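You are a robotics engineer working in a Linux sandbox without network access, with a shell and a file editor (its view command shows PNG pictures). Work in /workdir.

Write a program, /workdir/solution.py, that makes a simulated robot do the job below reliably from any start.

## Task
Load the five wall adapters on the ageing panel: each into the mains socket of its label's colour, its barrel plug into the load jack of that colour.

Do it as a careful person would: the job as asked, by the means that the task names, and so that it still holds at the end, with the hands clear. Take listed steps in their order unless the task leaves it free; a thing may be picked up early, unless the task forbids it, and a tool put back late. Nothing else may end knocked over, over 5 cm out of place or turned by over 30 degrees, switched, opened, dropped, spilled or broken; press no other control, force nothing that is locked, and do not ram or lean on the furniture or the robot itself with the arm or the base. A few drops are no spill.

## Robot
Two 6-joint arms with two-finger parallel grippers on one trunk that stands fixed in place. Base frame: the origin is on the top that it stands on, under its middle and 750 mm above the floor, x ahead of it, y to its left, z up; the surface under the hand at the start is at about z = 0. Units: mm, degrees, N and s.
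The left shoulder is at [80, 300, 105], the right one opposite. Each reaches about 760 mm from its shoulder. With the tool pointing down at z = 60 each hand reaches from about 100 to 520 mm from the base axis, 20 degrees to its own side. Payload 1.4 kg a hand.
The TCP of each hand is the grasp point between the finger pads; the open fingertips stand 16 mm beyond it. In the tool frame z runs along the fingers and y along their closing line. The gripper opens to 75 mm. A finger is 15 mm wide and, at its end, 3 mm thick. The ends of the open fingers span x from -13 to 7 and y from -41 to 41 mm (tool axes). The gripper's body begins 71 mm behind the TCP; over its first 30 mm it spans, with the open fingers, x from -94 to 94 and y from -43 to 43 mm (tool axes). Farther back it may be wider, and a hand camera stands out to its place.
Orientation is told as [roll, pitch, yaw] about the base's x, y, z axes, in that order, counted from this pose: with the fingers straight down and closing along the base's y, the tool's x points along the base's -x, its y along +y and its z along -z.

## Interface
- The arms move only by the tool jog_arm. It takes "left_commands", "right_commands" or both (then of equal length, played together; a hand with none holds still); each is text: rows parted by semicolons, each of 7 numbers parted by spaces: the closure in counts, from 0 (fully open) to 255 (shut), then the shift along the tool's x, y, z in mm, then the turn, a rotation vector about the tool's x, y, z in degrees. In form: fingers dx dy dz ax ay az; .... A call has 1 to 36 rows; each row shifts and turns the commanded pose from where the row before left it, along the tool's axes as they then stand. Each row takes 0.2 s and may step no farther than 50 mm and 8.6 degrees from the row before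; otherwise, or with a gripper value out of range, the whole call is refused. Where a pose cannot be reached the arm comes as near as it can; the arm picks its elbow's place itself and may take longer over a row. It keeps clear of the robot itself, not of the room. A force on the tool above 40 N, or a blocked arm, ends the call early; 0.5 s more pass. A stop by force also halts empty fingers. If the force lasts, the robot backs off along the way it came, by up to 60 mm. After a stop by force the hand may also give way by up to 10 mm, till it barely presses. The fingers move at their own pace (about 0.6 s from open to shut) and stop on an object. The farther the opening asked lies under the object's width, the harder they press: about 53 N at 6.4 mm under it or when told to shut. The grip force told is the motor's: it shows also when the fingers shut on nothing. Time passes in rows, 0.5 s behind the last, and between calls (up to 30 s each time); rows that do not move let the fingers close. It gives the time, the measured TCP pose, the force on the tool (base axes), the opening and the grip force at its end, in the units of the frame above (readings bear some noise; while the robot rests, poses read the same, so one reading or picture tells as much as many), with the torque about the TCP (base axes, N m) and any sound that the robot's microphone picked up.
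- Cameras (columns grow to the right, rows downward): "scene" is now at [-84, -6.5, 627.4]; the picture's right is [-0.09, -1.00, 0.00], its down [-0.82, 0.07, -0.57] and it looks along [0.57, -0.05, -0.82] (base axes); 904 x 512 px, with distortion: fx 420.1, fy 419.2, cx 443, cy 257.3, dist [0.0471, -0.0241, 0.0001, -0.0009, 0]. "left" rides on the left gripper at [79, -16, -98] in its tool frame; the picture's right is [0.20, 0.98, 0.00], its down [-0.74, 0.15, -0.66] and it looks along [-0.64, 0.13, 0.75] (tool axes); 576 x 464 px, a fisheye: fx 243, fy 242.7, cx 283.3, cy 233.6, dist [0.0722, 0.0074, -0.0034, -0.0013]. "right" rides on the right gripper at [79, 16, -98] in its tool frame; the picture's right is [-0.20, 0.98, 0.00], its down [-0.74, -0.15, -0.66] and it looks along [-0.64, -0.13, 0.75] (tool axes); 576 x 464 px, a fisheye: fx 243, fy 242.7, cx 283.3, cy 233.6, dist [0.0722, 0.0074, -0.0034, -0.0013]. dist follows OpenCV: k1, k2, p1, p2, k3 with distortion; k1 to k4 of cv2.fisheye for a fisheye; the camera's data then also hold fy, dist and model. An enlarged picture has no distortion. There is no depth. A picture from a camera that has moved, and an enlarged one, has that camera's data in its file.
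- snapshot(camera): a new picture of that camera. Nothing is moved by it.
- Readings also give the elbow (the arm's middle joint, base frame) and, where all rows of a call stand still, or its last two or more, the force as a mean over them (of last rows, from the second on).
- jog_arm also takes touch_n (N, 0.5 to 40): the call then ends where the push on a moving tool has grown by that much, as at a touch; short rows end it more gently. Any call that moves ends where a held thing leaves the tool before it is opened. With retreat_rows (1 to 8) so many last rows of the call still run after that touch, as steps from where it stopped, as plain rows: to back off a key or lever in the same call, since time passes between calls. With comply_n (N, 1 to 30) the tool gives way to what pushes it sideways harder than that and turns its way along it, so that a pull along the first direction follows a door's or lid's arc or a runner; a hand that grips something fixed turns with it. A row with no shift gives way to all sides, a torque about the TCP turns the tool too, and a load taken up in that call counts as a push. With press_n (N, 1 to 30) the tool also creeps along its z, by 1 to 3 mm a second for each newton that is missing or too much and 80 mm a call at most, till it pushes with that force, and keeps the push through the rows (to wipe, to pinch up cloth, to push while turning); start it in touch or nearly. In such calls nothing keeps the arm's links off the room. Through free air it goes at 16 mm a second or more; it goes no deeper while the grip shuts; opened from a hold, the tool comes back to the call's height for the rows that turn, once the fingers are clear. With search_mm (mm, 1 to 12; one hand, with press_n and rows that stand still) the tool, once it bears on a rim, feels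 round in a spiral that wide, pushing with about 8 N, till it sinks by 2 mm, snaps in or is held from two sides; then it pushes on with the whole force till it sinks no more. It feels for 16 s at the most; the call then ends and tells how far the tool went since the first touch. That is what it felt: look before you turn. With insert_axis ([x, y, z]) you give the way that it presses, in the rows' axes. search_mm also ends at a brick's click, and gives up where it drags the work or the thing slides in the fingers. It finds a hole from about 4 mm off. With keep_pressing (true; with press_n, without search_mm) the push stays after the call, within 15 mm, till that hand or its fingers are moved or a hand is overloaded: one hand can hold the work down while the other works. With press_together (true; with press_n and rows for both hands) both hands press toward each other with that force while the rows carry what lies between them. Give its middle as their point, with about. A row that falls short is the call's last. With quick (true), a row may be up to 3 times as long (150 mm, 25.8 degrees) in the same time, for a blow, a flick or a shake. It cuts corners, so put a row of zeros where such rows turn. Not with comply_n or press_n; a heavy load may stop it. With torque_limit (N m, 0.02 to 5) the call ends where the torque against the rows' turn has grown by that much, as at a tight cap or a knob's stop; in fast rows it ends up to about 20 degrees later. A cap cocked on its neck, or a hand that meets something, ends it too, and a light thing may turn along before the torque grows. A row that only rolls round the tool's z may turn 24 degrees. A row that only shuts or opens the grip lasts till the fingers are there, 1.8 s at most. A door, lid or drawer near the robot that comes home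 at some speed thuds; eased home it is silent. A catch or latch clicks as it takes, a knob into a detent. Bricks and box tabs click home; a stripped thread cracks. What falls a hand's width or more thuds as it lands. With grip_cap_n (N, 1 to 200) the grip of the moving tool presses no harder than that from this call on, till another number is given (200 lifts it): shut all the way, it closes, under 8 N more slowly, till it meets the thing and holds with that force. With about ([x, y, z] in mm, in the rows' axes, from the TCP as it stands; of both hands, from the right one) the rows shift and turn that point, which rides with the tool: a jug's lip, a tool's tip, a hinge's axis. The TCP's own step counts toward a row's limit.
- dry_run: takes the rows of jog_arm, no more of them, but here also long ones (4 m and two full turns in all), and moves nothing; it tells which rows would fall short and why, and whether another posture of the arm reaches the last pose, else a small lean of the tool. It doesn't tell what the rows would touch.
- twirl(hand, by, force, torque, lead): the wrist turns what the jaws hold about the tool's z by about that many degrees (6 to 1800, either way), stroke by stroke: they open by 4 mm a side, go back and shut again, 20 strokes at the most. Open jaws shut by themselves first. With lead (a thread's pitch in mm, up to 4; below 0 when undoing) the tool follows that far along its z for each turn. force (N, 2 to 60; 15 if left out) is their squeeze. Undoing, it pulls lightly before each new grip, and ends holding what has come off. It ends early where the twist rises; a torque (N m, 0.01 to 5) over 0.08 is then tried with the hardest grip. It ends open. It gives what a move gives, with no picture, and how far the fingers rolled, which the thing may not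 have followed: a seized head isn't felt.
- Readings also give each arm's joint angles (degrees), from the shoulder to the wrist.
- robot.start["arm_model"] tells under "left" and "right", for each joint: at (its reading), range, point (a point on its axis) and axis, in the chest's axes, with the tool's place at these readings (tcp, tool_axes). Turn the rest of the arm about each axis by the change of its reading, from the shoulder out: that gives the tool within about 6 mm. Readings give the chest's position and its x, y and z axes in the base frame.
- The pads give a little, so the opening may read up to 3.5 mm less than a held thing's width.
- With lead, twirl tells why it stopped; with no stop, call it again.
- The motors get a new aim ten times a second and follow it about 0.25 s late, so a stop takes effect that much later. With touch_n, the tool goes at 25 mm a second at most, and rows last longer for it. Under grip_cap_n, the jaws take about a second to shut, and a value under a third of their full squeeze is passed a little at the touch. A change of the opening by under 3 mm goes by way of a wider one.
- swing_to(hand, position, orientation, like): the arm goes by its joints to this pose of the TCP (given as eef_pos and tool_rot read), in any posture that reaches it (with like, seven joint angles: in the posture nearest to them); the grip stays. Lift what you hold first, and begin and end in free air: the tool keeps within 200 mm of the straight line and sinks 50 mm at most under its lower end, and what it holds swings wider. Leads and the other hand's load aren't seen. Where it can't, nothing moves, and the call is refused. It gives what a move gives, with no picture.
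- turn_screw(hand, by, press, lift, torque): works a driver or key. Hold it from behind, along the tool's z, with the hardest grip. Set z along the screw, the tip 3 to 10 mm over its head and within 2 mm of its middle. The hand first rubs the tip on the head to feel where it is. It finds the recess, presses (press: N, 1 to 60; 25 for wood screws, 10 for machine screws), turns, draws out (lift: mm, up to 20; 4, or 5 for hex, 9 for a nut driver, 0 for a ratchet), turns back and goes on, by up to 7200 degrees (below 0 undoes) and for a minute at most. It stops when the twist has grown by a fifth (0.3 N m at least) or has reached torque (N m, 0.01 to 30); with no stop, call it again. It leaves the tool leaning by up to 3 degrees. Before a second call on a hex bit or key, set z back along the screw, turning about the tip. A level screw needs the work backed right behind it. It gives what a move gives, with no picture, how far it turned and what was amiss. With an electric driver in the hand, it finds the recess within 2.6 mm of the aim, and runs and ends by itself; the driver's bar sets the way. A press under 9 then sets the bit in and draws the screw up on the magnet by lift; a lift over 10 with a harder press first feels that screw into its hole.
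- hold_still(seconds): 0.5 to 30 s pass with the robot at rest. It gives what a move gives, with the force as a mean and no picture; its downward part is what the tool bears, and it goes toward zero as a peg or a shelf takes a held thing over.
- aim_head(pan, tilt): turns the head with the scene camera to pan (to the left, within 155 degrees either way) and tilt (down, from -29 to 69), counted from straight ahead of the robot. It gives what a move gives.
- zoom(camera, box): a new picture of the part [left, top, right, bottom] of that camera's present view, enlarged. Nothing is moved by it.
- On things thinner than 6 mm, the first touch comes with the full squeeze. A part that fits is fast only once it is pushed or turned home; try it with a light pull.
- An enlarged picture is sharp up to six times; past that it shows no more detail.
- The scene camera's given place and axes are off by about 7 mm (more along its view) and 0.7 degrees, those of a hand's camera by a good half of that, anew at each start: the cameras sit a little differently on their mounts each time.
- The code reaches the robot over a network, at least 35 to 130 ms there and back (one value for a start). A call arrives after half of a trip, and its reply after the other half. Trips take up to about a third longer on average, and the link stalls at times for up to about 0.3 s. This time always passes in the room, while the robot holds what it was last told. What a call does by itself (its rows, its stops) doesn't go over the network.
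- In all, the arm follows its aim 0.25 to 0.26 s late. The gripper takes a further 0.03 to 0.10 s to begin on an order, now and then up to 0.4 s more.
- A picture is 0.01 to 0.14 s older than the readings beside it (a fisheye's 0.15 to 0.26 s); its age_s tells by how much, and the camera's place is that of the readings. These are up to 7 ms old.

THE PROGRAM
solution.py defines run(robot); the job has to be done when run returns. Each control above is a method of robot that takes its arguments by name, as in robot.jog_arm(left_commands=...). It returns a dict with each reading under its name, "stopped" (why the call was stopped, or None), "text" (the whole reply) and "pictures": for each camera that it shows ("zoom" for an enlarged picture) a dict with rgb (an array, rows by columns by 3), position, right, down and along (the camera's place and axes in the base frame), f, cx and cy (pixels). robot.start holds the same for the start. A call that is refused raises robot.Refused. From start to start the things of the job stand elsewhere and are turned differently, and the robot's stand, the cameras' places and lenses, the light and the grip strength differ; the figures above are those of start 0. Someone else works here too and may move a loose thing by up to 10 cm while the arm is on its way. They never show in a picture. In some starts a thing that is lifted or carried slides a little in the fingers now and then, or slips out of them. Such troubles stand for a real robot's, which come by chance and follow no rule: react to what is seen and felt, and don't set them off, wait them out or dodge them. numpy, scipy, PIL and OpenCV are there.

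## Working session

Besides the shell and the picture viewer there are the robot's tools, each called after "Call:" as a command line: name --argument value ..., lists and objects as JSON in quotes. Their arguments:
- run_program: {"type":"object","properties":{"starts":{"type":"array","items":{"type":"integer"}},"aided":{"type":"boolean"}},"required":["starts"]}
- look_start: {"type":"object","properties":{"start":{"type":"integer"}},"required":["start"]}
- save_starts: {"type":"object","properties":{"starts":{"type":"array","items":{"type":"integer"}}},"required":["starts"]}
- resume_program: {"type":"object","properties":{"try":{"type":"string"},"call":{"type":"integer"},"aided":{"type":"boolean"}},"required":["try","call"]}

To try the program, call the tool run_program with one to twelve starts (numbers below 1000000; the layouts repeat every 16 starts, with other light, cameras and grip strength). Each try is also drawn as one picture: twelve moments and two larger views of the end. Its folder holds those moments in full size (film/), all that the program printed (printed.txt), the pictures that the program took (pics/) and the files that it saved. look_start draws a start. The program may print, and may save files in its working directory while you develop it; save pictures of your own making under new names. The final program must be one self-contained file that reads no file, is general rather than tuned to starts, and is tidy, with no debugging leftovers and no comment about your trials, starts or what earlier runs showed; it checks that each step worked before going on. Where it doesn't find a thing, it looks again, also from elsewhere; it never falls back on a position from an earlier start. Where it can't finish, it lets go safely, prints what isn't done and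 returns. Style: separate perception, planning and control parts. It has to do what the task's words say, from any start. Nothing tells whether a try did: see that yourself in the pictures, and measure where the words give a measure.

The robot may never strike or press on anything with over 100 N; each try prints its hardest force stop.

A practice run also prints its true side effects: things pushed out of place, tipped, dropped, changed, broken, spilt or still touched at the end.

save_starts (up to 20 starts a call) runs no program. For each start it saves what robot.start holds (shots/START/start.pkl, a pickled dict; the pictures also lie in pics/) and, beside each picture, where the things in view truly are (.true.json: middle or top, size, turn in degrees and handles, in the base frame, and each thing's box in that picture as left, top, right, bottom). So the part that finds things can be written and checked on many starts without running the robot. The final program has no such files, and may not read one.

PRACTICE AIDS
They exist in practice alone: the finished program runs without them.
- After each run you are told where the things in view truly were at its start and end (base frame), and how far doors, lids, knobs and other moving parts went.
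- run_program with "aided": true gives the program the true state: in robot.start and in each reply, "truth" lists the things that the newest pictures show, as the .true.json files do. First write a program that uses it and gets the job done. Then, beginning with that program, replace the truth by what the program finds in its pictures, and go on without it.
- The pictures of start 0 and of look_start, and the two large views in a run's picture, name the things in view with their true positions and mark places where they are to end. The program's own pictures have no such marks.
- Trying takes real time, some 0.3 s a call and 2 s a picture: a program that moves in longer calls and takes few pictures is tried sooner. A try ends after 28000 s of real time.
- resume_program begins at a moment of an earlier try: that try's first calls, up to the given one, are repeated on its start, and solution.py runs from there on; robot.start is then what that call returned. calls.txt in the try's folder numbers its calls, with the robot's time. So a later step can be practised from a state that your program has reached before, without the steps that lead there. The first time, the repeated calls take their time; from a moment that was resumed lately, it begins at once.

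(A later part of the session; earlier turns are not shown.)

```bash
cd /workdir/work && cat src/e_plan.py src/h_job.py
```

```text
# ==================================================================================================
# Planning: room for the hand
# ==================================================================================================

FINGERS_DOWN = np.diag([-1.0, 1.0, -1.0, 1.0])  # the tool's axes at roll, pitch and yaw 0
LOOKOUT = 75.0                                  # how far above a grip the hand first looks at a part
CARRYING_HEIGHT = 100.0                         # at which a part's lead, too, clears the other parts
LEAD_OVERSHOOT = 55.0                           # a plug that passes its adapter goes this much too far, to lay its lead over
PANEL_BOXES = [(pose_at([45, 0, PANEL_HEIGHT / 2]), [45, PANEL_HALF_LENGTH, PANEL_HEIGHT / 2]),
               (pose_at([60, 0, PANEL_HEIGHT + 10]), [25, PANEL_HALF_LENGTH, 10])]


class Obstacles:
    """The panel and some parts, as boxes."""

    def __init__(self, poses):
        boxes = list(PANEL_BOXES)
        for part, pose in poses.items():
            kind = part.kind
            for start, end, *halves in ((kind.rear, kind.face, kind.half_width, kind.half_height),
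                                        (kind.face, kind.tip, 0.65 * kind.half_width, 3),
                                        (kind.tail - 15, kind.rear, 3.5, 3.5)):
                boxes.append((pose @ pose_at((start + end) / 2 * X), [(end - start) / 2, *halves]))
        self.to_box = inv(np.array([pose for pose, _ in boxes]))
        self.halves = np.array([halves for _, halves in boxes])

    def clearance(self, points):
        local = points @ self.to_box[:, :3, :3].transpose(0, 2, 1) + self.to_box[:, None, :3, 3]
        return (abs(local) - self.halves[:, None]).max(-1).min()


@functools.cache
def hand_points(opening):
    """Points on the fingers, the gripper's body and the camera, in tool axes."""
    points = [lattice([-45, 0, 45], np.linspace(-45, 45, 5), [-71]),
              lattice([70, 94], np.linspace(-38, 38, 5), [-80, -110])]
    for z in np.arange(15.5, -60, -5):
        front, back, thickness = (np.interp(z, [-60, -22, -12, 15.5], course) for course in
                                  ([-38, -30, -23, -4], [22, 10, 7, 7], [18, 9, 6.5, 2.5]))
        sides = np.outer([1, -1], [opening / 2, opening / 2 + thickness]).ravel()
        points.append(lattice(np.linspace(front, back, 5), sides, [z]))
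    return np.vstack(points)


def raised(points, heights):
    return np.vstack([points + height * Z for height in heights])


@dataclass(frozen=True)
class Grip:
    kind: Kind
    tilt: float
    slide: float = 0.0  # along the part, from the usual place
    gap: float = 8.0    # from the part to each open finger
    turn: float = 0.0   # 180 takes it from the front

    def hand(self):
        """The hand's pose in the part's frame."""
        middle = pose_at((self.kind.pinch[0] + 5 + self.slide) * X, yaw=self.turn)
        corner = middle @ pose_at([-5, 0, self.kind.pinch[2]], pitch=-self.tilt)
        return corner @ FINGERS_DOWN @ pose_at(-FINGER_CORNER)

    @property
    def opening(self):
        return 2 * (self.kind.half_width + self.gap)

    @property
    def oddness(self):
        return abs(self.tilt - self.kind.tilt) / 10 + abs(self.slide) / 10 + (8 - self.gap) / 3 + self.turn / 90

    def likeness(self, other):
        return (self.tilt == other.tilt) / 2 + (self.slide == other.slide) + (self.gap == other.gap)

    def room(self, pose, obstacles):
        """How near the open hand comes to anything while it descends on a part at this pose."""
        points = carry_points(pose @ self.hand, hand_points(self.opening))
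        return obstacles.clearance(raised(points, (0, 8, 18, 30, 45)))


@functools.cache
def grips_for(kind):
    tilts = kind.tilt + np.array([5, 0, -5, -10, -20, -30, -40])
    return [Grip(kind, *choice) for choice in lattice(tilts, (0, -12, 10) if kind is ADAPTER else (0, -3), (8, 4), (0, 180))]


def level(pose):
    return pose_at(pose[:3, 3], yaw=angles_of(pose)[2])


def route(part, start, end, others):
    """The poses through which a part is carried: out from under things, up, across and down."""
    kind, obstacles = part.kind, Obstacles(others)
    top = lattice(np.linspace(kind.tail, kind.tip, 14), np.linspace(-1, 1, 7) * kind.half_width, [kind.half_height])
    column = raised(carry_points(start, top), np.arange(8, 50, 6))
    back = next((b for b in range(0, 100, 10) if obstacles.clearance(column - b * X) > 3), 0)
    ys = [start[1, 3], end[1, 3]]
    if kind is PLUG and part.partner in others and ys[0] > others[part.partner][1, 3] > ys[1]:
        ys.insert(1, ys[1] - LEAD_OVERSHOOT)
    passed = [pose for other, pose in others.items() if min(ys) - 30 < pose[1, 3] < max(ys) + 30]
    height = CARRYING_HEIGHT if passed else max(start[2, 3] + 20, end[2, 3] + 5, 35)
    nearest = -kind.tip - 12
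    across = min(start[0, 3] - back, nearest - (60 if passed else 0))
    yaws = [angles_of(start)[2]] + 2 * [angles_of(end)[2]]
    return [shifted(start, [-back, 0, 2]), shifted(start, [-back, 0, 20]),
            *(pose_at([across, y, height], yaw=yaw) for y, yaw in zip(ys, yaws)),
            pose_at([min(end[0, 3], nearest), ys[-1], height], yaw=yaws[-1]), end]


# ==================================================================================================
# Planning: what is moved next, where to, and by which arm
#
# A loaded field's lead hangs out over the bench in a loop. Fingers that work under such a loop
# catch it, so a field is loaded only once the other sets are out of its lane.
# ==================================================================================================

LANE_HALF_WIDTH, LANE_LENGTH = 45.0, 215.0
FINGER_ROOM = 22.0
LEAD_SPAN = 190.0   # how far a lead's two ends can be set apart without pulling at each other
PAIR_SPACING = 56.0  # from an adapter to the plug that is laid beside it
MOST_SHIFTS, MOST_FAILURES = 4, 8  # for one part


@dataclass
class Move:
    part: Part
    arm: "Worker"
    grip: Grip
    goal: np.ndarray
    among_leads: bool
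    done: bool = False
    failed: bool = False

    @property
    def into_socket(self):
        return np.allclose(self.goal, self.part.seat)

    def suits(self, planned, found, others):
        """Whether it still works for a part that is found at a pose other than the one planned for."""
        change = twist_between(level(planned), level(found))
        return norm(change[:3]) < 15 and abs(change[5]) < 25 and self.grip.room(level(found), Obstacles(others)) > 1


def lane(colour):
    """The y round which a loaded field's lead hangs."""
    return np.mean([Part(colour, kind).seat[1, 3] for kind in (ADAPTER, PLUG)])


def intrusion(colour, part, pose, margin=0.0):
    """How far a part at this pose, with a margin beside it, lies within that field's lane."""
    aside = LANE_HALF_WIDTH + margin + part.kind.half_width - abs(pose[1, 3] - lane(colour))
    return max(0.0, min(aside, pose[0, 3] + part.kind.tip + LANE_LENGTH))


def crowds(colour, part, pose, spare=0.0):
    """Whether a part lies in another field's lane, or so little beyond it that its lead would tow it in."""
    beyond = (pose[1, 3] - lane(colour)) * (lane(colour) - lane(part.colour)) > 0
    margin = np.interp(pose[0, 3], [-130, -90], [12, 45]) if beyond else 0
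    return colour != part.colour and intrusion(colour, part, pose, margin + spare) > 0


def room_at(part, place, poses):
    """How near a part that is laid at this place, or the hand that lays it there, comes to anything."""
    kind, obstacles = part.kind, Obstacles(without(poses, part))
    outline = lattice(np.linspace(kind.tail - 20, kind.tip, 16), np.linspace(-1, 1, 5) * kind.half_width, [-2])
    return min(Grip(kind, kind.tilt).room(place, obstacles), obstacles.clearance(carry_points(place, outline)))


class Planner:
    """Chooses the next move from where the parts lie now and from how the earlier moves went."""

    def __init__(self, poses, seated, arms, history):
        self.poses, self.seated, self.arms, self.history = poses, seated, arms, history
        self.loose = without(poses, *seated)
        self.loaded = {part.colour for part in seated}

    def failures(self, part):
        return [move for move in self.history if move.part == part and move.failed]

    def move_for(self, part, even_if_crowded):
        """The next move toward getting this part home, or None."""
        if part.kind is ADAPTER and not has_entered(part, self.poses[part]):
            in_lane = [other for other, pose in self.loose.items() if crowds(part.colour, other, pose)]
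            for other in sorted(in_lane, key=lambda other: abs(self.poses[other][1, 3] - lane(other.colour))):
                if move := self.set_aside(other):
                    return move
            if not even_if_crowded and any(intrusion(part.colour, other, self.poses[other]) > 12 for other in in_lane):
                return None
            plug = self.loose.get(part.partner)
            if plug is not None and Grip(PLUG, PLUG.tilt).room(plug, Obstacles({part: part.seat})) < 3:
                if move := self.shift(part.partner, self.resting_places(part.partner, {part: part.seat})):
                    return move
        return self.workable(part, [part.seat]) or self.shift(part, self.resting_places(part, {}))

    def loading_order(self):
        """The loose parts in the order in which loaded fields are least in the way of the parts to come."""
        def hindrance(first, later):
            covered = sum(ramp(intrusion(first, part, pose, FINGER_ROOM), 0, 2 * FINGER_ROOM)
                          for part, pose in self.loose.items() if part.colour == later)
            room_beyond = first in (COLOURS[0], COLOURS[-1])
            lead_flips = self.loose[Part(first, ADAPTER)][1, 3] > lane(first) + PAIR_SPACING
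            neighbours = abs(COLOURS.index(first) - COLOURS.index(later)) == 1
            return covered * (1 if room_beyond else 5) + 0.3 * (lead_flips and neighbours)

        waiting = [colour for colour in COLOURS if Part(colour, ADAPTER) in self.loose]
        costs = {pair: hindrance(*pair) for pair in itertools.permutations(waiting, 2)}
        order = min(itertools.permutations(waiting),
                    key=lambda colours: sum(costs[pair] for pair in itertools.combinations(colours, 2)))
        begun = [colour for colour in COLOURS if colour not in waiting]
        parts = [Part(colour, kind) for colour in (*begun, *order) for kind in (ADAPTER, PLUG)]
        due = [part for part in parts if part in self.loose and (part.kind is ADAPTER or part.partner in self.seated)]
        return sorted(due, key=lambda part: len(self.failures(part)) >= MOST_FAILURES / 2)

    def set_aside(self, part):
        """A move that takes a part out of the other fields' lanes; a partner that lies in its way goes first."""
        y, partner = self.poses[part][1, 3], self.loose.get(part.partner)
        for place in itertools.islice(self.waiting_places(part), 3):
            way = np.sign(place[1, 3] - y) if abs(place[1, 3] - y) > 15 else np.sign(y)
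            limit = way * place[1, 3] + PAIR_SPACING
            if partner is not None and way * y < way * partner[1, 3] < limit - 10:
                beyond = self.waiting_places(part.partner, lambda y: way * y >= limit)
                move = self.shift(part.partner, itertools.islice(beyond, 3))
            else:
                move = self.shift(part, [place])
            if move:
                return move
        return None

    def waiting_places(self, part, allowed=lambda y: True):
        """Places in no other field's lane, free but for the part's partner, the nearest first."""
        start = self.poses[part][:2, 3]
        places = [pose_at([x, y, part.kind.half_height]) for x, y in lattice((-135, -115, -95), np.arange(-400, 386, 5))
                  if allowed(y) and norm([x, y] - start) < LEAD_SPAN]
        for place in sorted(places, key=lambda place: abs(place[1, 3] - start[1]) + place[0, 3]):
            if (not any(crowds(colour, part, place, 12) for colour in COLOURS)
                    and room_at(part, place, without(self.poses, part.partner)) > 8 and self.can_load_from(part, place)):
                yield place

    def can_load_from(self, part, place):
        hand = Grip(part.kind, part.kind.tilt - 5).hand
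        return any(min(arm.leeway(place @ hand), arm.leeway(part.seat @ hand)) > 8
                   and arm.can_follow([shifted(place @ hand, LOOKOUT * Z), shifted(place @ hand, -15 * X)])
                   for arm in self.arms)

    def resting_places(self, part, coming):
        """Places from which the part can well be loaded, free also of the coming poses, the best first."""
        poses = {**self.poses, **coming}
        start, partner = poses[part], poses.get(part.partner, poses[part])

        def cost(place):
            covered = sum(ramp(intrusion(colour, part, place, FINGER_ROOM), 0, 30) * (3 if colour in self.loaded else 1)
                          for colour in COLOURS if colour != part.colour)
            way = norm(place[:2, 3] - start[:2, 3]) / 200 + abs(place[1, 3] - part.seat[1, 3]) / 300
            return covered + way + abs(angles_of(place)[2]) / 60

        places = [pose_at([x, y, part.kind.half_height], yaw=yaw)
                  for x, y, yaw in lattice(np.arange(-100, -221, -30), np.arange(-360, 361, 20), (0, 35, -35, 80, -80))
                  if norm([x, y] - partner[:2, 3]) < LEAD_SPAN]
        free = (place for place in sorted(places, key=cost) if norm(twist_between(start, place)) > 25
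                and min(room_at(part, place, poses), room_at(part, place, self.poses)) > 8)
        return itertools.islice(free, 40)

    def shift(self, part, places):
        shifts = sum(move.part == part and move.done and not move.into_socket for move in self.history)
        return self.workable(part, places) if shifts < MOST_SHIFTS else None

    def workable(self, part, goals):
        """The move to the first of these goals for which there is a grip and an arm, or None."""
        start, others, failures = level(self.poses[part]), without(self.poses, part), self.failures(part)
        if len(failures) >= MOST_FAILURES:
            return None
        obstacles = Obstacles(others)
        costs = {grip: grip.oddness + 4 * ramp(room, 8, 0) + sum(grip.likeness(old.grip) for old in failures)
                 for grip in grips_for(part.kind) if (room := grip.room(start, obstacles)) > 1.5}
        holds = [(grip, arm, spare) for grip in costs for arm in self.arms if (spare := arm.leeway(start @ grip.hand)) > 5]
        if not holds:
            return None
        among_leads = any(intrusion(colour, part, start, FINGER_ROOM) for colour in self.loaded)

        @functools.cache
        def can_take(arm, tilt, turn):
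            hand = start @ Grip(part.kind, tilt, turn=turn).hand
            return arm.can_follow([shifted(hand, LOOKOUT * Z), hand, shifted(hand, -12 * X)])

        for goal in goals:
            rated = [(costs[grip] + 3 * ramp(min(spare, at_goal), 40, 0), grip, arm) for grip, arm, spare in holds
                     if grip.room(goal, obstacles) > 2 and (at_goal := arm.leeway(goal @ grip.hand)) > 5]
            rated.sort(key=lambda entry: entry[0])
            for _, grip, arm in itertools.islice((entry for entry in rated if can_take(entry[2], entry[1].tilt, entry[1].turn)), 8):
                if arm.can_follow([pose @ grip.hand for pose in route(part, start, goal, others)]):
                    return Move(part, arm, grip, goal, among_leads)
        return None


# ==================================================================================================
# The job
# ==================================================================================================

MOST_STEPS = 45


class Job:
    def __init__(self, robot):
        self.robot = robot
        self.scene = SceneCamera(robot)
        self.arms = []
        self.poses = {}         # where each part was last seen
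        self.seen_close = {}    # what a hand's camera made of a part: its pose, or None if it wasn't found
        self.seated = set()
        self.history = []

    def work(self):
        self.get_ready()
        for _ in range(MOST_STEPS):
            self.take_stock()
            move = self.next_move() or (self.inspect() and self.next_move())
            if not move:
                return
            self.attempt(move)

    def get_ready(self):
        if not any(self.scene.aim(pan, tilt) for pan, tilt in ((0, 56), (12, 48), (-12, 62))):
            raise Setback("the panel isn't to be seen")
        self.arms = [Worker(self.robot, side, self.scene.bench_from_base) for side in ("left", "right")]
        for arm in self.arms:
            arm.calibrate()
            arm.park()

    def note(self, part, pose):
        """Takes down what a hand's camera has seen of a part."""
        self.seen_close[part] = pose
        self.seated.discard(part)
        self.poses.pop(part, None)
        if is_home(part, pose):
            self.seated.add(part)
        if pose is not None:
            self.poses[part] = pose

    def take_stock(self):
        """Finds all parts: from above, and those that don't show there with a hand's camera."""
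        before = self.poses
        known = {part: pose for part, pose in self.seen_close.items() if pose is not None}
        self.poses = {**known, **self.scene.survey(known, [bulk for arm in self.arms for bulk in arm.bulk()])}
        trace("MISSING", [str(part) for part in PARTS if part not in self.poses])
        for part in PARTS:
            if part not in self.poses and part not in self.seen_close:
                self.search(part, before.get(part, self.poses.get(part.partner, part.seat)))

    def search(self, part, near):
        """Looks for a part with the hands' cameras: first at this pose, then ever further from it."""
        trace("NOTE search", str(part), near[:2, 3])
        spots = sorted(lattice((-90, -210), np.arange(-330, 331, 165)), key=lambda spot: norm(spot - near[:2, 3]))
        pose = None
        for spot in (near[:2, 3], *spots):
            arm, idle = self.arms if spot[1] > 0 else self.arms[::-1]
            with contextlib.suppress(Setback):
                idle.park()
                if arm.look_over(spot):
                    if norm(spot - part.seat[:2, 3]) < 115:
                        pose = arm.see_socket(part)
                    if pose is None:
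                        pose = arm.find(part, without(self.poses, part), spot, 85)
            if pose is not None:
                break
        trace("NOTE found", None if pose is None else (pose[:3, 3], angles_of(pose)))
        self.note(part, pose)
        arm.park()

    def inspect(self):
        """Checks that the loaded parts are still home; tells whether any has come loose."""
        doubtful = [part for part in self.seated if not self.scene.shows_home(part)]
        for part in doubtful:
            self.search(part, part.seat)
        return not self.seated.issuperset(doubtful)

    def next_move(self):
        """The next move. A part is passed over only after a close look has shown how it truly lies."""
        planner = Planner(self.poses, self.seated, self.arms, self.history)
        for even_if_crowded, part in itertools.product((False, True), planner.loading_order()):
            if move := planner.move_for(part, even_if_crowded):
                return move
            if part not in self.seen_close:
                self.search(part, self.poses[part])
                return self.next_move()
        return None

    def attempt(self, move):
        """Carries a move out, unless a look from close by shows the part elsewhere than planned for."""
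        part, arm, planned = move.part, move.arm, self.poses[move.part]
        trace("MOVE", str(part), arm.side, planned[:2, 3].round(), angles_of(planned)[2].round(), "->", move.goal[:2, 3].round(), angles_of(move.goal)[2].round(), "grip", move.grip.tilt, move.grip.slide, move.grip.gap, move.grip.turn, move.among_leads)
        try:
            pose = arm.approach(move, planned, without(self.poses, part))
            self.note(part, pose)
            if pose is None:
                self.search(part, planned)
            elif move.suits(planned, pose, without(self.poses, part)):
                self.carry_out(move)
            else:
                trace("NOTE elsewhere", pose[:3, 3], angles_of(pose))
        except Setback as setback:
            print(f"Setback: {setback}.")
            move.failed = True
            self.recover(move)
        if move.failed or move.done:
            self.history.append(move)
        arm.park()

    def carry_out(self, move):
        part, arm, others = move.part, move.arm, without(self.poses, move.part)
        self.seen_close = {other: pose for other, pose in self.seen_close.items()
                           if other in self.seated or (other.colour != part.colour and pose is not None)}
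        arm.pick_up(move, self.poses[part])
        if move.into_socket:
            arm.plug_in(part, others)
        else:
            arm.put_down(part, move.goal, others)
        arm.let_go(move.grip.opening)
        self.poses[part], move.done = move.goal, True
        if move.into_socket:
            arm.look()
            if (pose := arm.see_socket(part)) is not None:
                self.note(part, pose)
            if part not in self.seated:
                raise Setback(f"the {part} hasn't stayed home")

    def recover(self, move):
        """Frees the hand after a setback. What it still holds goes below its socket, or back where it lay."""
        part, arm = move.part, move.arm
        if arm.holds(part):
            now, place = {**self.poses, part: arm.load}, self.poses[part]
            if norm(arm.load[:3, 3] - part.seat[:3, 3]) < 45:
                place = next(Planner(now, self.seated, self.arms, self.history).resting_places(part, {}), place)
            for _ in range(3):
                with contextlib.suppress(Setback):
                    if arm.holds(part):
                        arm.back_off(part)
                        arm.put_down(part, place, without(self.poses, part))
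                    break
        if arm.held is not None:
            self.poses[part] = arm.load
        arm.let_go(move.grip.opening)


def run(robot):
    job = Job(robot)
    try:
        job.work()
    except (Setback, robot.Refused) as trouble:
        print(f"Stopped: {trouble}.")
        for arm in job.arms:
            arm.let_go(FULL_OPENING)
    undone = [str(part) for part in PARTS if part not in job.seated]
    print(f"Not plugged in: {', '.join(undone)}." if undone else "All five adapters and their plugs are home.")
```

```bash
cd /workdir/work && cat src/g_skills.py
```

```text
# ==================================================================================================
# Control: picking up, plugging in and putting down
# ==================================================================================================

STANDOFF = 4.0  # from the contacts to the panel while they are lined up
MOST_GAP = 1.5  # a part that stands out of its socket by no more than this is home
AIMS = [(0, 0), (0, 0), (0, 3), (0, -3), (2.5, 0), (-2.5, 0)]  # tried in turn, as y and z from the socket
TURNS = lattice([0], [0], [0], [0], [0], (0, -14, 14))
NUDGES = lattice((0, -3, 3), (0, -3, 3), [0], [0], [0], (0, -10, 10))
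SLIDES = lattice((0, -6, 6), [0], (0, -2.5, 2.5, -5), [0], (0, -12, 12), [0])


class Worker(Arm):
    """An arm with the skills of the job."""

    held = None  # the pose of the part that it holds, in tool axes

    @property
    def load(self):
        """The held part's pose on the bench."""
        return self.hand @ self.held

    def pose_for(self, x, y, z, tilt, yaw=0):
        """A hand pose, with y and yaw counted toward this arm's own side."""
        return pose_at([x, self.outward * y, z], 0, -tilt, self.outward * yaw) @ FINGERS_DOWN

    def park(self):
        """Rises, and goes to where it is clear of the work and out of the scene camera's way."""
        rest = self.chain.chest @ self.pose_for(320, 375, 110, 15)
        for _ in range(3):
            with contextlib.suppress(Setback):
                if norm(twist_between(self.hand, rest)) > 25:
                    self.move(shifted(self.hand, max(0, 105 - self.hand[2, 3]) * Z), rest, pace=35)
        self.anchor()

    def calibrate(self):
        """Looks at the panel from several sides, to learn the arm's flaws and where its fingers are."""
        self.look()
        self.anchor()
        views = [self.view]
        for vantage in ((-70, 200, 125, 35, 0), (-130, 200, 140, 15, -25), (-130, 60, 130, 35, 15),
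                        (-70, 0, 125, 30, -10), (-80, 120, 115, 25, -35), (-110, 140, 150, 20, 10),
                        (-60, 260, 120, 25, -15), (-150, 20, 110, 25, -20)):
            with contextlib.suppress(Setback):
                self.move(self.pose_for(*vantage))
                self.look()
                views.append(self.view)
            if len(self.sightings) >= 6 and (mount := locate_fingers(views, self.mount, self.width)) is not None:
                self.mount = mount
                self.learn()
                return
        raise Setback(f"the {self.side} camera doesn't make out the panel and its own fingers")

    def measure(self, part, guess, spread, picture=None, **options):
        picture = picture or self.close_up(body_corners(part.kind, guess, 8))
        fit = fit_part(picture, part, guess, spread, **options)
        trace("@", "measure", part.colour, part.kind.name, guess, fit.pose, spread, options)
        trace("measure", round(fit.share, 2), fit.pose[:3, 3], angles_of(fit.pose), twist_between(guess, fit.pose))
        return fit

    def find(self, part, known, middle, reach, expected=None):
        """The exact pose of a part that lies within reach of a point under the camera, or None."""
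        picture = self.close_up(lattice(*np.column_stack([middle - reach, middle + reach]), [0, 26]))
        detected = detect_parts([self.view, picture], [part], known, middle - reach - 35, middle + reach + 35)
        for rough in (detected.get(part), expected):
            if rough is not None:
                fit = self.measure(part, rough, (4, 4, 1, 3, 3, 8), trials=TURNS)
                if fit.share > 0.5:
                    return fit.pose
        return None

    def look_over(self, spot):
        """Looks down on a point of the bench; tells whether the arm gets there."""
        for tilt in (25, 5, -15):
            hand = pose_at([min(spot[0], -65), spot[1], 115], pitch=-tilt) @ FINGERS_DOWN
            if self.leeway(hand) > 5 and self.can_follow([hand]):
                self.move(hand)
                self.look()
                return True
        return False

    def approach(self, move, pose, others):
        """Goes over the part and gives its exact pose, or None if it isn't there."""
        self.opening = move.grip.opening
        lookout = shifted(level(pose) @ move.grip.hand, LOOKOUT * Z)
        self.move(shifted(lookout, 20 * Z), lookout)
        self.look()
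        if has_entered(move.part, pose):
            return self.see_socket(move.part)
        return self.find(move.part, others, pose[:2, 3], 55, pose)

    def follow(self, part, pose):
        """Looks anew at a part that lies at about this pose."""
        from_hand = inv(self.hand) @ pose
        self.look()
        guess, spread = self.hand @ from_hand, (1, 2, 1, 2, 2, 3)
        picture = self.close_up(body_corners(part.kind, guess, 8))
        fit = self.measure(part, guess, spread, picture)
        if fit.share < 0.75:
            fit = self.measure(part, guess, spread, picture, trials=NUDGES)
        if fit.share < 0.4:
            raise Setback(f"the {part} doesn't show where it lay")
        return fit.pose

    def pick_up(self, move, pose):
        part, grip = move.part, move.grip

        def above(height):
            return shifted(level(pose) @ grip.hand, height * Z)

        hover = part.kind.half_height - part.kind.pinch[2] + (4 if move.among_leads else 10)
        if move.among_leads:  # fingers that come down shut and open just over the part brush leads aside
            self.set_opening(1)
        self.move(above(LOOKOUT), above(hover + 6))
        for height, tolerance in ((hover, (4, 2.5, 4)), (0, (2.5, 2.5, 0.25 * part.kind.half_height))):
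            for _ in range(4):
                self.settle(above(height))
                self.set_opening(grip.opening)
                pose = self.follow(part, pose)
                miss = twist_between(shifted(level(pose), height * Z), self.hand @ inv(grip.hand))
                trace("miss", miss)
                if np.all(abs(miss[:3]) < tolerance):
                    break
            else:
                raise Setback(f"the fingers don't get round the {part}")
        self.set_opening(0)
        trace("width", self.width)
        if not -3 < self.width - 2 * part.kind.half_width < 1:
            raise Setback(f"the fingers didn't shut cleanly on the {part}")
        offset = twist_between(self.hand @ inv(grip.hand), pose) * [1, 0, 1, 0, 1, 0]  # the pads centre it
        self.held = inv(grip.hand) @ from_twist(offset)
        self.track(part)

    def holds(self, part):
        return self.held is not None and self.width > 2 * part.kind.half_width - 5

    def track(self, part, may_slide=True):
        """Looks at the held part and gives its pose."""
        if not self.holds(part):
            raise Setback(f"the {part} has slipped out of the fingers")
        self.look()
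        guess = self.load
        picture = self.close_up(body_corners(part.kind, guess, 8))
        spread = (1, 1, 1, 1, 2, 1) if part.kind is ADAPTER else (0.3, 0.1, 0.5, 0.1, 0.2, 0.1)
        fit = self.measure(part, guess, spread, picture, held=True)
        if may_slide and fit.share < 0.75:
            slid = self.measure(part, guess, (2, 0.1, 2, 0.1, 6, 0.1), picture, trials=SLIDES, held=True)
            fit = slid if slid.share > fit.share + 0.25 else fit
            if fit.share < 0.3:
                raise Setback(f"the {part} has turned in the fingers")
        self.held = inv(self.hand) @ fit.pose
        return fit.pose

    def carry(self, part, end, others):
        for pose in route(part, self.load, end, others):
            if norm(twist_between(self.load, pose)) > 4:
                self.move(pose @ inv(self.held), pace=14)

    def line_up(self, part, goal, others):
        tip, obstacles = pose_at(part.kind.tip * X), Obstacles(others)
        for _ in range(4):
            if obstacles.clearance(carry_points(part.seat @ inv(self.held), hand_points(2 * part.kind.half_width))) < 0.5:
                raise Setback(f"the {part} has slid too far in the fingers to go home")
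            self.settle(goal @ inv(self.held))
            miss = twist_between(goal @ tip, self.track(part) @ tip)
            trace("tip", miss)
            if norm(miss[1:3]) < 1.3:
                return

    def press_home(self, part):
        """Pushes ever harder till the contacts snap home; tells whether they did."""
        snapped = False
        for force in part.kind.pushes:
            with contextlib.suppress(Setback):  # an arm that pushes this hard may count as blocked
                self.thrust(shifted(self.hand, gap(part, self.load) * X), force * X)
            snapped |= self.heard_snap
            self.track(part, may_slide=False)
            trace("GAP", round(gap(part, self.load), 2), force, snapped, twist_between(part.seat, self.load))
            if gap(part, self.load) < (MOST_GAP if snapped else MOST_GAP / 2):
                return True
        return snapped

    def plug_in(self, part, others):
        start = shifted(part.seat, -(part.kind.depth + STANDOFF) * X)
        if not has_entered(part, self.load):
            self.carry(part, shifted(start, -8 * X), others)
            self.track(part)
        for aim in AIMS:
            if not has_entered(part, self.load):
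                self.line_up(part, shifted(start, [0, *aim]), others)
                self.settle(shifted(start, [STANDOFF + 6, *aim]) @ inv(self.held), force=3 * X)
                self.track(part, may_slide=False)
                trace("GAP", round(gap(part, self.load), 2))
            if has_entered(part, self.load) and self.press_home(part):
                return
            self.back_off(part)
        raise Setback(f"the {part} doesn't go into its socket")

    def back_off(self, part):
        """Draws the held part straight back till its contacts are clear of the panel."""
        depth = part.kind.depth - gap(part, self.load)
        if depth > 3:
            self.thrust(shifted(self.hand, -depth * X), -part.kind.pushes[0] / 4 * X)
        if depth > -STANDOFF:
            self.move(shifted(self.hand, -2 * STANDOFF * X))

    def put_down(self, part, place, others):
        self.carry(part, shifted(place, 8 * Z), others)
        with contextlib.suppress(Setback):
            self.track(part)
        self.settle(place @ inv(self.held), force=-1.0 * Z)

    def let_go(self, opening):
        """Eases any strain, opens the fingers and lifts them away."""
        self.held = None
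        with contextlib.suppress(Setback):
            if abs(self.joints - self.aim()).max() > 1.5:
                self.move(self.hand)
        with contextlib.suppress(Setback):
            self.set_opening(opening)
        self.sag = np.clip(self.sag, -0.3, 0.3)
        with contextlib.suppress(Setback):
            self.move(shifted(self.hand, [-2, 0, 25]), shifted(self.hand, [-4, 0, 50]), pace=12)

    def see_socket(self, part):
        return pose_in_socket(self.close_up(body_corners(part.kind, part.seat, 12)), part)
```

```bash
cd /workdir/work && cat src/f_control.py
```

```text
# ==================================================================================================
# Control: an arm's kinematics, and their calibration from what its camera sees
# ==================================================================================================

JOINTS = [0, 1, 3, 4, 5, 6]  # the readings' third joint doesn't exist


class Chain:
    """An arm's joints. flaws holds a small twist for each joint's mounting, and one for the tool."""

    def __init__(self, model, chest):
        self.at = np.array(model["at"])[JOINTS]
        self.limits = np.array(model["range"])[JOINTS]
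        self.axes = np.array(model["axis"])[JOINTS]
        self.links = np.diff(np.vstack([np.array(model["point"])[JOINTS], model["tcp"]]), axis=0, prepend=0)
        self.tool = np.eye(4)
        self.tool[:3, :3] = Rotation.from_matrix(np.transpose(model["tool_axes"])).as_matrix()
        self.chest = chest
        self.set_flaws(np.zeros((7, 6)))

    def set_flaws(self, flaws):
        self.flaws = flaws
        self.mountings = [shifted(from_twist(flaw), link) for flaw, link in zip(flaws, self.links)]

    def frames(self, joints):
        """The frame at each joint, before it turns, and that at the TCP."""
        frames = [self.chest @ self.mountings[0]]
        for axis, angle, mounting in zip(self.axes, joints - self.at, self.mountings[1:]):
            frames.append(frames[-1] @ from_twist(np.concatenate([np.zeros(3), angle * axis])) @ mounting)
        return np.array(frames)

    def hand(self, joints):
        return self.frames(joints)[-1] @ self.tool

    def jacobian(self, joints):
        """The hand's twist, in its own axes, for one degree of each joint."""
        frames = self.frames(joints)
        hand = frames[-1] @ self.tool
        axes = (frames[:-1, :3, :3] @ self.axes[..., None])[..., 0]
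        shifts = np.radians(np.cross(axes, hand[:3, 3] - frames[:-1, :3, 3]))
        return np.hstack([shifts @ hand[:3, :3], axes @ hand[:3, :3]]).T

    def solve(self, hand, joints):
        """The joint angles, near the given ones, that bring the hand as near to this pose as can be."""
        for _ in range(25):
            miss = twist_between(self.hand(joints), hand)
            if norm(miss) < 0.01:
                break
            slopes = self.jacobian(joints)
            step = np.linalg.solve(slopes.T @ slopes + 1e-4 * np.eye(6), slopes.T @ miss)
            joints = joints + step * min(1.0, 20 / abs(step).max())
        return joints

    def leeway(self, hand):
        """By how many degrees the joints stay clear of their ends at this pose; below 0 out of reach."""
        joints = self.solve(hand, self.at)
        if norm(twist_between(self.hand(joints), hand)) > 1:
            return -90.0
        stretched_elbow = 25
        return min((joints - self.limits[:, 0]).min(), (self.limits[:, 1] - joints).min(),
                   joints[2] - stretched_elbow)

    def calibrate(self, sightings):
        """Finds the flaws that best explain pairs of joint readings and seen hand poses."""
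        spread = np.tile([0.5, 0.5, 0.5, 0.3, 0.3, 0.3], (7, 1))
        spread[:6, 3:] += 2.5 * abs(self.axes)
        spread[0, :3], spread[6, 3:] = (12, 12, 3), 1.0
        noise = np.array([0.8, 0.8, 0.8, 0.25, 0.25, 0.25])
        for _ in range(2):
            rows, misses = [np.diag(1 / spread.ravel())], [-(self.flaws / spread).ravel()]
            for joints, seen in sightings:
                frames = self.frames(joints)
                hand = frames[-1] @ self.tool
                local = inv(hand) @ frames
                axes = local[:, :3, :3].transpose(0, 2, 1)
                levers = np.radians(np.cross(local[:, None, :3, 3], axes))
                slopes = np.block([[axes, np.zeros_like(axes)], [levers, axes]])
                rows.append((slopes.reshape(-1, 6) / noise).T)
                misses.append(twist_between(hand, seen) / noise)
            step = np.linalg.lstsq(np.vstack(rows), np.concatenate(misses), rcond=None)[0]
            self.set_flaws(self.flaws + step.reshape(7, 6))


# ==================================================================================================
# Control: moving an arm and looking with its camera
# ==================================================================================================

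FULL_OPENING = 75.0
MOST_ROWS = 36
JOINT_STIFFNESS = np.radians([75e3, 75e3, 75e3, 9.5e3, 9.5e3, 9.5e3])  # N mm a degree
WIGGLE = np.array([0.9, 1.6, 1.9, 1.9, 1.8, 1.6])  # degrees that break each joint's friction
MOST_LAG = 3.5  # degrees by which a joint may trail its aim before the hand counts as caught


class Setback(Exception):
    """A step didn't work; the job takes stock and tries again."""


class Arm:
    def __init__(self, robot, side, bench_from_base):
        self.robot, self.side = robot, side
        self.outward = 1 if side == "left" else -1
        chest = pose_at(robot.start["chest position"])
        self.nominal = Chain(robot.start["arm_model"][side], chest)
        self.chain = Chain(robot.start["arm_model"][side], bench_from_base @ chest)
        self.read(robot.start)
        self.command = self.reading  # what the motors aim at
        self.adrift = True           # whether that is only roughly known
        self.sag = np.zeros(6)       # how far the joints come to rest from their aim
        self.opening = FULL_OPENING
        self.balance = white_balance(robot.start["pictures"][side]["rgb"])
        self.view = Picture(robot.start["pictures"][side], self.balance)
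        self.mount = inv(self.reading) @ self.view.pose
        self.sightings = []          # joint readings with the camera's seen pose
        self.leftover = np.zeros(6)  # what the calibration doesn't explain of the last sighting

    def read(self, reply):
        def value(name):
            return reply[f"{self.side}_{name}"]

        self.reading = pose_at(value("eef_pos"), *value("tool_rot")) @ FINGERS_DOWN
        self.joints = self.nominal.solve(self.reading, np.array(value("joint angles"))[JOINTS])
        self.width = value("width")
        self.heard_snap = "snap" in reply["text"]

    def correction(self, joints):
        """The last sighting's leftover, fading with the distance from where it was made."""
        if not self.sightings:
            return np.eye(4)
        return from_twist(self.leftover * np.exp(-(norm(joints - self.sightings[-1][0]) / 40) ** 2))

    @property
    def hand(self):
        return self.chain.hand(self.joints) @ self.correction(self.joints)

    def bulk(self):
        """Sets of corners round its foot and its upper arm."""
        foot, shoulder, elbow = self.chain.frames(self.joints)[:3, :3, 3]
        ring = np.array([pose_at(X, yaw=yaw)[:3, 0] for yaw in range(0, 360, 30)])
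        return [np.vstack([foot * (X + Y) + 70 * ring, shoulder + 70 * ring]),
                np.vstack([shoulder + 45 * ring, elbow + 45 * ring])]

    def joints_for(self, hand, near):
        joints = self.chain.solve(hand, near)
        return self.chain.solve(hand @ inv(self.correction(joints)), joints)

    def rows(self, path):
        """The rows of jog_arm that lead the arm through these joint angles, and the command after each."""
        poses = [self.command]
        for joints in path:
            start, end = poses[-1], self.nominal.hand(joints - self.sag)
            twist = twist_between(start, end)
            count = int(max(norm(twist[:3]) / 45, norm(twist[3:]) / 8)) + 1
            poses += [blend(start, end, k / count) for k in range(1, count + 1)]
        return [self.row(*step) for step in zip(poses, poses[1:])], poses[1:]

    def row(self, start, end):
        closure = round(255 * (1 - self.opening / FULL_OPENING))
        return f"{closure} " + " ".join(f"{v:.4f}" for v in twist_between(start, end))

    def play(self, path):
        rows, poses = self.rows(path)
        for first in range(0, len(rows), MOST_ROWS):
            batch = rows[first:first + MOST_ROWS]
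            reply = self.robot.jog_arm(**{f"{self.side}_commands": ";".join(batch)})
            self.read(reply)
            self.command = poses[first + len(batch) - 1]
            if reply["stopped"] or "out of reach" in reply["text"]:
                self.command, self.adrift = self.reading, True
                raise Setback(f"the {self.side} arm was held up: {reply['stopped'] or 'out of reach'}")

    def anchor(self):
        """Makes the motors' aim known again, by setting it outright; the hand must be in free air."""
        if self.adrift:
            aim = self.nominal.hand(self.joints - self.sag)
            with contextlib.suppress(self.robot.Refused):
                self.read(self.robot.swing_to(hand=self.side, position=aim[:3, 3].tolist(),
                                              orientation=angles_of(aim @ FINGERS_DOWN).tolist(),
                                              like=np.insert(self.joints, 2, 0).tolist()))
                self.command, self.adrift = aim, False
                trace("anchor", twist_between(aim, self.reading))

    def path_through(self, hands, pace):
        """Joint angles along straight lines through the hand poses, one for each pace mm."""
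        path, start = [self.joints], self.hand
        for end in hands:
            twist = twist_between(start, end)
            count = int(max(norm(twist[:3]), 4 * norm(twist[3:])) / pace) + 1
            for k in range(1, count + 1):
                path.append(self.joints_for(blend(start, end, k / count), path[-1]))
            start = end
        return path[1:]

    def leeway(self, hand):
        return min(self.chain.leeway(hand), self.chain.leeway(shifted(hand, 50 * Z)))

    def can_follow(self, hands):
        """Whether the arm gets through these hand poses without meeting the robot itself."""
        poses = [self.command] + [self.nominal.hand(joints) for joints in self.path_through(hands, 150)]
        rows = [self.row(*step) for step in zip(poses, poses[1:])]
        with contextlib.suppress(self.robot.Refused):
            return "fall short" not in self.robot.dry_run(**{f"{self.side}_commands": ";".join(rows)})["text"]
        return False

    def check_free(self):
        if abs(self.joints - self.aim()).max() > MOST_LAG:
            raise Setback(f"the {self.side} hand is caught on something")

    def move(self, *hands, pace=25):
        path = self.path_through(hands, pace)
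        self.play(path + path[-1:])
        self.check_free()

    def wiggle(self, joints):
        """A turn of all joints at once that leaves the TCP where it is."""
        shifts = self.nominal.jacobian(joints)[:3]
        still = np.eye(6) - np.linalg.pinv(shifts) @ shifts
        choices = (lattice([1], *[[1, -1]] * 5) * WIGGLE) @ still
        return choices[(abs(choices) / WIGGLE).min(1).argmax()]

    def strain(self, joints, force):
        """How far the soft joints must be aimed past these angles for the hand to push with this force."""
        local = force @ self.chain.hand(joints)[:3, :3]
        return np.degrees(local @ self.chain.jacobian(joints)[:3]) / JOINT_STIFFNESS

    def aim(self):
        """The joint angles at which the present command would leave a free arm."""
        return self.nominal.solve(self.command, self.joints) + self.sag

    def settle(self, hand, force=None, size=1.0):
        """Goes a short way and comes to rest exactly: a dying wiggle frees the joints of their friction.

        With a force, the hand is expected to meet something there and to push on it that hard.
        """
        start, end = self.aim(), self.joints_for(hand, self.joints)
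        wiggle = size * self.wiggle(end)
        if force is not None:
            end = end + self.strain(end, force)
        self.play([start + (end - start) * ramp(k, 0, 3.6) + wiggle * (-1) ** k * ramp(k, 12, 1)
                   for k in range(1, 14)])
        if force is None:
            self.check_free()
            self.sag = np.clip(self.sag + 0.6 * np.clip(self.joints - end, -1, 1), -2.5, 2.5)
            trace("sag", self.sag)

    def thrust(self, hand, force):
        """Pushes toward this pose with a force that swells and fades."""
        start, end = self.aim(), self.joints_for(hand, self.joints)
        strain = self.strain(end, force)
        self.play([start + (end - start) * ramp(k, -1, 2) + share * strain
                   for k, share in enumerate((0.15, 0.35, 0.55, 0.8, 1, 1, 0.5, 0, 0))])

    def set_opening(self, opening):
        if opening != self.opening:
            self.opening = opening
            self.play([self.aim()] * 3)

    def snapshot(self):
        return Picture(self.robot.snapshot(camera=self.side)["pictures"][self.side], self.balance)

    def look(self):
        """Takes a picture and learns from the panel in it where the hand truly is; tells if it could."""
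        self.view = self.snapshot()
        guess = self.hand @ self.mount
        if len(self.sightings) > 3:
            camera = locate_camera([self.view], guess, (3, 1), (6, 3, 1.5, 1))
        else:
            camera = search_hand_camera(self.view, guess)
        self.view.pose = guess if camera is None else camera
        if camera is not None:
            trace("look", self.side, twist_between(self.hand, camera @ inv(self.mount)))
            self.sightings = [old for old in self.sightings if norm(old[0] - self.joints) > 6]
            self.sightings.append((self.joints, camera))
            self.learn()
        return camera is not None

    def learn(self):
        hands = [(joints, camera @ inv(self.mount)) for joints, camera in self.sightings]
        self.chain.calibrate(hands)
        self.leftover = twist_between(self.chain.hand(hands[-1][0]), hands[-1][1])

    def close_up(self, points):
        """An enlarged picture of these points from where the arm last looked."""
        box = self.view.box_around(points, 90)
        if box is None:
            raise Setback(f"the {self.side} camera doesn't show what it should")
        reply = self.robot.zoom(camera=self.side, box=box)
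        trace("@", "zoom", self.view.pose, self.balance)
        return Picture(reply["pictures"]["zoom"], self.balance).seen_from(self.view.pose)
```

```bash
cd /workdir/work && ls; cat sm.sh; cat shows.py; cat tops.py; ls ../runs/013_start7; grep -n "MOVE\|Setback\|NOTE" ../runs/013_start7/trace.txt | head -60
```

```text
__pycache__
a.png
an4.pkl
an4.py
an6.pkl
an6.py
an6b.pkl
an6b.py
an6c.py
an6d.py
b.png
ba.pkl
ba.py
build.py
dev.py
dev_solution.py
ed.py
final.py
geo.py
kin.py
lib.py
m0.png
m1.png
m2.png
m3.png
mont.py
plot.py
plug.pkl
prog.py
proxy.py
show.py
shows.py
sm.sh
src
src_v1
t_det.py
t_fing.py
t_fing2.py
t_gap.py
t_lag.py
t_lay.py
t_plan.py
t_plug.py
t_plug2.py
t_scene.py
t_sur.py
tops.py
#!/bin/bash
# the odd parts of runs: lines round anything that isn't a plain move
for r in "$@"; do echo "== $r"; grep "MOVE\|PRINT\|TEXT\|MISSING \['\|REFUSED\|NOTE" ../runs/$r/trace.txt | grep -v "TEXT \['heard: snap'\]\|arm was blocked\|All five" | grep -B1 -A${A:-0} --no-group-separator -v MOVE | sed 's/barrel //; s/\.0 / /g; s/\. / /g; s/\.\]/]/g; s/MOVE //; s/the commanded pose is now the measured one//; s/array//g; s/PRINT Setback: the//; s/NOTE //' | cut -c1-130 | head -${N:-22}; done
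# shows.py cols height run:call,call ... ; t prefix = top view of the survey at or before the call
import sys,os; from lib import *; import mont
from prog import *
cols=int(sys.argv[1]); h=int(sys.argv[2]); ims=[];lab=[]
for a in sys.argv[3:]:
    run,cs=a.split(':'); short=run; run=glob.glob('/workdir/runs/%03d_start%s'%(int(run.split('.')[0]),run.split('.')[1]))[0].split('/')[-1]; log=load(run)
    have=[n for n in range(1,len(log)) if log[n][2]['pictures']]
    for c in cs.split(','):
        if c[0]=='t':
            c,*yy=c[1:].split('@'); y=int(yy[0]) if yy else 0; w=175 if yy else 420
            n,kept=[(n,k) for n in have if n<=int(c) for k in log[n][2].get('kept',[]) if k[0]=='survey'][-1]
            ps=[Picture(data(run,i,log),kept[2]).seen_from(kept[1]) for i in(n-2,n,n-1)]
            v=TopView(ps,(-270,y-w),(30,y+w),15); im=np.ascontiguousarray(bgr(255*(np.maximum(v.rgb,0)/255)**.7).transpose(1,0,2)[::-1,::-1])
        else:
            n=max(n for n in have if n<=int(c)); im=(255*(cv2.imread(pfile(run,n,log))/255)**.7).astype(np.uint8)
        ims.append(im); lab.append(f'{short} {n}')
if os.path.exists('a.png'): os.remove('a.png')
mont.mont(ims,'a.png',cols,h,lab)
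# top views of every survey of a run
import sys,os; from lib import *; import mont; from prog import *
if os.path.exists('b.png'): os.remove('b.png')
def tops(run,sel=None,k=.8):
    log=load(run); ims=[];lab=[]
    for n,l in enumerate(log):
        for kept in l[2].get('kept',[]):
            if kept[0]=='survey':
                lab.append((n,kept))
    if sel: lab=[lab[i] for i in sel]
    for n,kept in lab:
        ps=[Picture(data(run,i,log),kept[2]).seen_from(kept[1]) for i in(n-2,n,n-1)]
        v=TopView(ps,(-300,-420),(50,420),20); im=bgr(255*(np.maximum(v.rgb,0)/255)**.7).transpose(1,0,2)[::-1,::-1]
        ims.append(cv2.resize(np.ascontiguousarray(im),None,fx=k,fy=k,interpolation=cv2.INTER_AREA))
    return ims,[f'{run} {n}' for n,_ in lab]
if __name__=='__main__':
    ims,lab=tops(sys.argv[1],[int(a) for a in sys.argv[2:]],.72); mont.mont(ims,'b.png',3,None,lab)
calls.txt
film
film.png
log.pkl
pics
printed.txt
prog_used.py
solution.py
trace.txt
42:[38] MOVE yellow adapter left [-129. 311.] 14.0 -> [-135. 360.] 0.0 grip 25.0 0.0 8.0 0.0 False
76:[69] MOVE yellow barrel plug left [-103. 257.] 14.0 -> [-135. 300.] 0.0 grip 30.0 0.0 8.0 0.0 False
109:[99] MOVE red adapter left [-92. 187.] -4.0 -> [-32. 250.] 0.0 grip 25.0 0.0 8.0 0.0 False
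168:[145] MOVE red barrel plug left [-84. 127.] -6.0 -> [-17. 198.] 0.0 grip 30.0 0.0 8.0 0.0 False
221:[190] MOVE blue barrel plug right [-75. -316.] -2.0 -> [-135. -380.] 0.0 grip 30.0 0.0 8.0 0.0 False
255:[224] MOVE blue adapter right [-79. -259.] -8.0 -> [-135. -320.] 0.0 grip 25.0 0.0 8.0 0.0 False
286:[254] MOVE white adapter right [-74. 7.] -2.0 -> [-32. -206.] 0.0 grip 25.0 0.0 8.0 0.0 False
344:[299] NOTE search white barrel plug [-61.68 -68.66]
349:[304] NOTE found (array([-61.47, -72.16, 5.05]), array([-13.5 , 4.78, 14.76]))
350:[307] MOVE green adapter right [-104. -95.] 0.0 -> [-32. 22.] 0.0 grip 25.0 0.0 8.0 0.0 False
410:[356] MOVE green barrel plug right [-87. -144.] -42.0 -> [-17. -30.] 0.0 grip 30.0 0.0 8.0 0.0 False
461:[399] MOVE white barrel plug right [-61. -72.] 15.0 -> [-17. -258.] 0.0 grip 30.0 0.0 8.0 0.0 True
467:[404] NOTE search white barrel plug [-61.47 -72.16]
502:[456] NOTE found None
509:[462] MOVE white barrel plug right [-141. 34.] 62.0 -> [-17. -258.] 0.0 grip 30.0 0.0 8.0 0.0 True
514:[466] NOTE elsewhere [-140.92 30.82 7.36] [4.19 0.38 -121.27]
520:[472] MOVE white barrel plug left [-141. 31.] -121.0 -> [-220. -200.] -35.0 grip 35.0 0.0 8.0 0.0 True
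525:[476] NOTE elsewhere [-138.87 33.16 6.02] [2.73 -5.04 60.74]
531:[482] MOVE white barrel plug right [-139. 33.] 61.0 -> [-17. -258.] 0.0 grip 30.0 0.0 8.0 0.0 True
536:[486] NOTE elsewhere [-141.13 30.38 7.07] [3.51 0.56 -120.63]
542:[492] MOVE white barrel plug left [-141. 30.] -121.0 -> [-220. -200.] -35.0 grip 35.0 0.0 8.0 0.0 True
547:[496] NOTE elsewhere [-138.91 32.19 6.42] [3.35 -5.08 60.58]
553:[502] MOVE white barrel plug right [-139. 32.] 61.0 -> [-17. -258.] 0.0 grip 30.0 0.0 8.0 0.0 True
585:[528] PRINT Setback: the right arm was held up: stopped in row 17 (right hand): the force on the tool passed its limit at 45 N (the readings are from after the stop); the commanded pose is now the measured one.
595:[546] MOVE white barrel plug right [-132. -3.] 80.0 -> [-17. -258.] 0.0 grip 35.0 -3.0 8.0 0.0 True
601:[551] NOTE search white barrel plug [-132.2 -3.34]
606:[556] NOTE found (array([-129.31, -3.59, 2.52]), array([-1.38, -1.15, 76.56]))
612:[562] MOVE white barrel plug right [-129. -4.] 77.0 -> [-17. -258.] 0.0 grip 35.0 -3.0 8.0 0.0 True
618:[567] NOTE search white barrel plug [-129.31 -3.59]
623:[572] NOTE found (array([-129.08, -3.41, 3.14]), array([0.2, -0.6, 76.4]))
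629:[578] MOVE white barrel plug right [-129. -3.] 76.0 -> [-17. -258.] 0.0 grip 35.0 -3.0 8.0 0.0 True
635:[583] NOTE search white barrel plug [-129.08 -3.41]
640:[588] NOTE found (array([-126.47, -3.99, 3.39]), array([-15.6 , -3.3 , 75.21]))
646:[594] MOVE white barrel plug right [-126. -4.] 75.0 -> [-17. -258.] 0.0 grip 35.0 -3.0 8.0 0.0 True
652:[599] NOTE search white barrel plug [-126.47 -3.99]
657:[604] NOTE found (array([-129.28, -3.28, 3.13]), array([-0.87, -0.22, 76.37]))
663:[610] MOVE white barrel plug right [-129. -3.] 76.0 -> [-17. -258.] 0.0 grip 35.0 -3.0 8.0 0.0 True
669:[615] NOTE search white barrel plug [-129.28 -3.28]
674:[620] NOTE found (array([-128.83, -3.29, 3.33]), array([1.25, -1.21, 76.08]))
680:[626] MOVE white barrel plug right [-129. -3.] 76.0 -> [-17. -258.] 0.0 grip 35.0 -3.0 8.0 0.0 True
686:[631] NOTE search white barrel plug [-128.83 -3.29]
691:[636] NOTE found (array([-128.82, -3.4 , 3.16]), array([-0.4 , -0.89, 76.44]))
697:[642] MOVE white barrel plug right [-129. -3.] 76.0 -> [-17. -258.] 0.0 grip 35.0 -3.0 8.0 0.0 True
703:[647] NOTE search white barrel plug [-128.82 -3.4 ]
708:[652] NOTE found (array([-128.98, -3.81, 3.25]), array([-0.45, -1.28, 76.28]))
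714:[658] MOVE white barrel plug right [-129. -4.] 76.0 -> [-17. -258.] 0.0 grip 35.0 -3.0 8.0 0.0 True
720:[663] NOTE search white barrel plug [-128.98 -3.81]
725:[668] NOTE found (array([-128.93, -3.37, 3.08]), array([-0.7 , -0.83, 76.5 ]))
731:[674] MOVE white barrel plug right [-129. -3.] 77.0 -> [-17. -258.] 0.0 grip 35.0 -3.0 8.0 0.0 True
737:[679] NOTE search white barrel plug [-128.93 -3.37]
742:[684] NOTE found (array([-128.52, -3.66, 2.99]), array([-0.23, -1.35, 76.25]))
748:[690] MOVE white barrel plug right [-129. -4.] 76.0 -> [-17. -258.] 0.0 grip 35.0 -3.0 8.0 0.0 True
754:[695] NOTE search white barrel plug [-128.52 -3.66]
759:[700] NOTE found (array([-129.38, -3.52, 2.49]), array([-0.52, -1.3 , 76.5 ]))
765:[706] MOVE white barrel plug right [-129. -4.] 77.0 -> [-17. -258.] 0.0 grip 35.0 -3.0 8.0 0.0 True
771:[711] NOTE search white barrel plug [-129.38 -3.52]
776:[716] NOTE found (array([-128.95, -3.49, 3.07]), array([-0.42, -1.05, 76.64]))
782:[722] MOVE white barrel plug right [-129. -3.] 77.0 -> [-17. -258.] 0.0 grip 35.0 -3.0 8.0 0.0 True
788:[727] NOTE search white barrel plug [-128.95 -3.49]
793:[732] NOTE found (array([-126.59, -4.09, 3.37]), array([-16.21, -3.38, 75.51]))
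```

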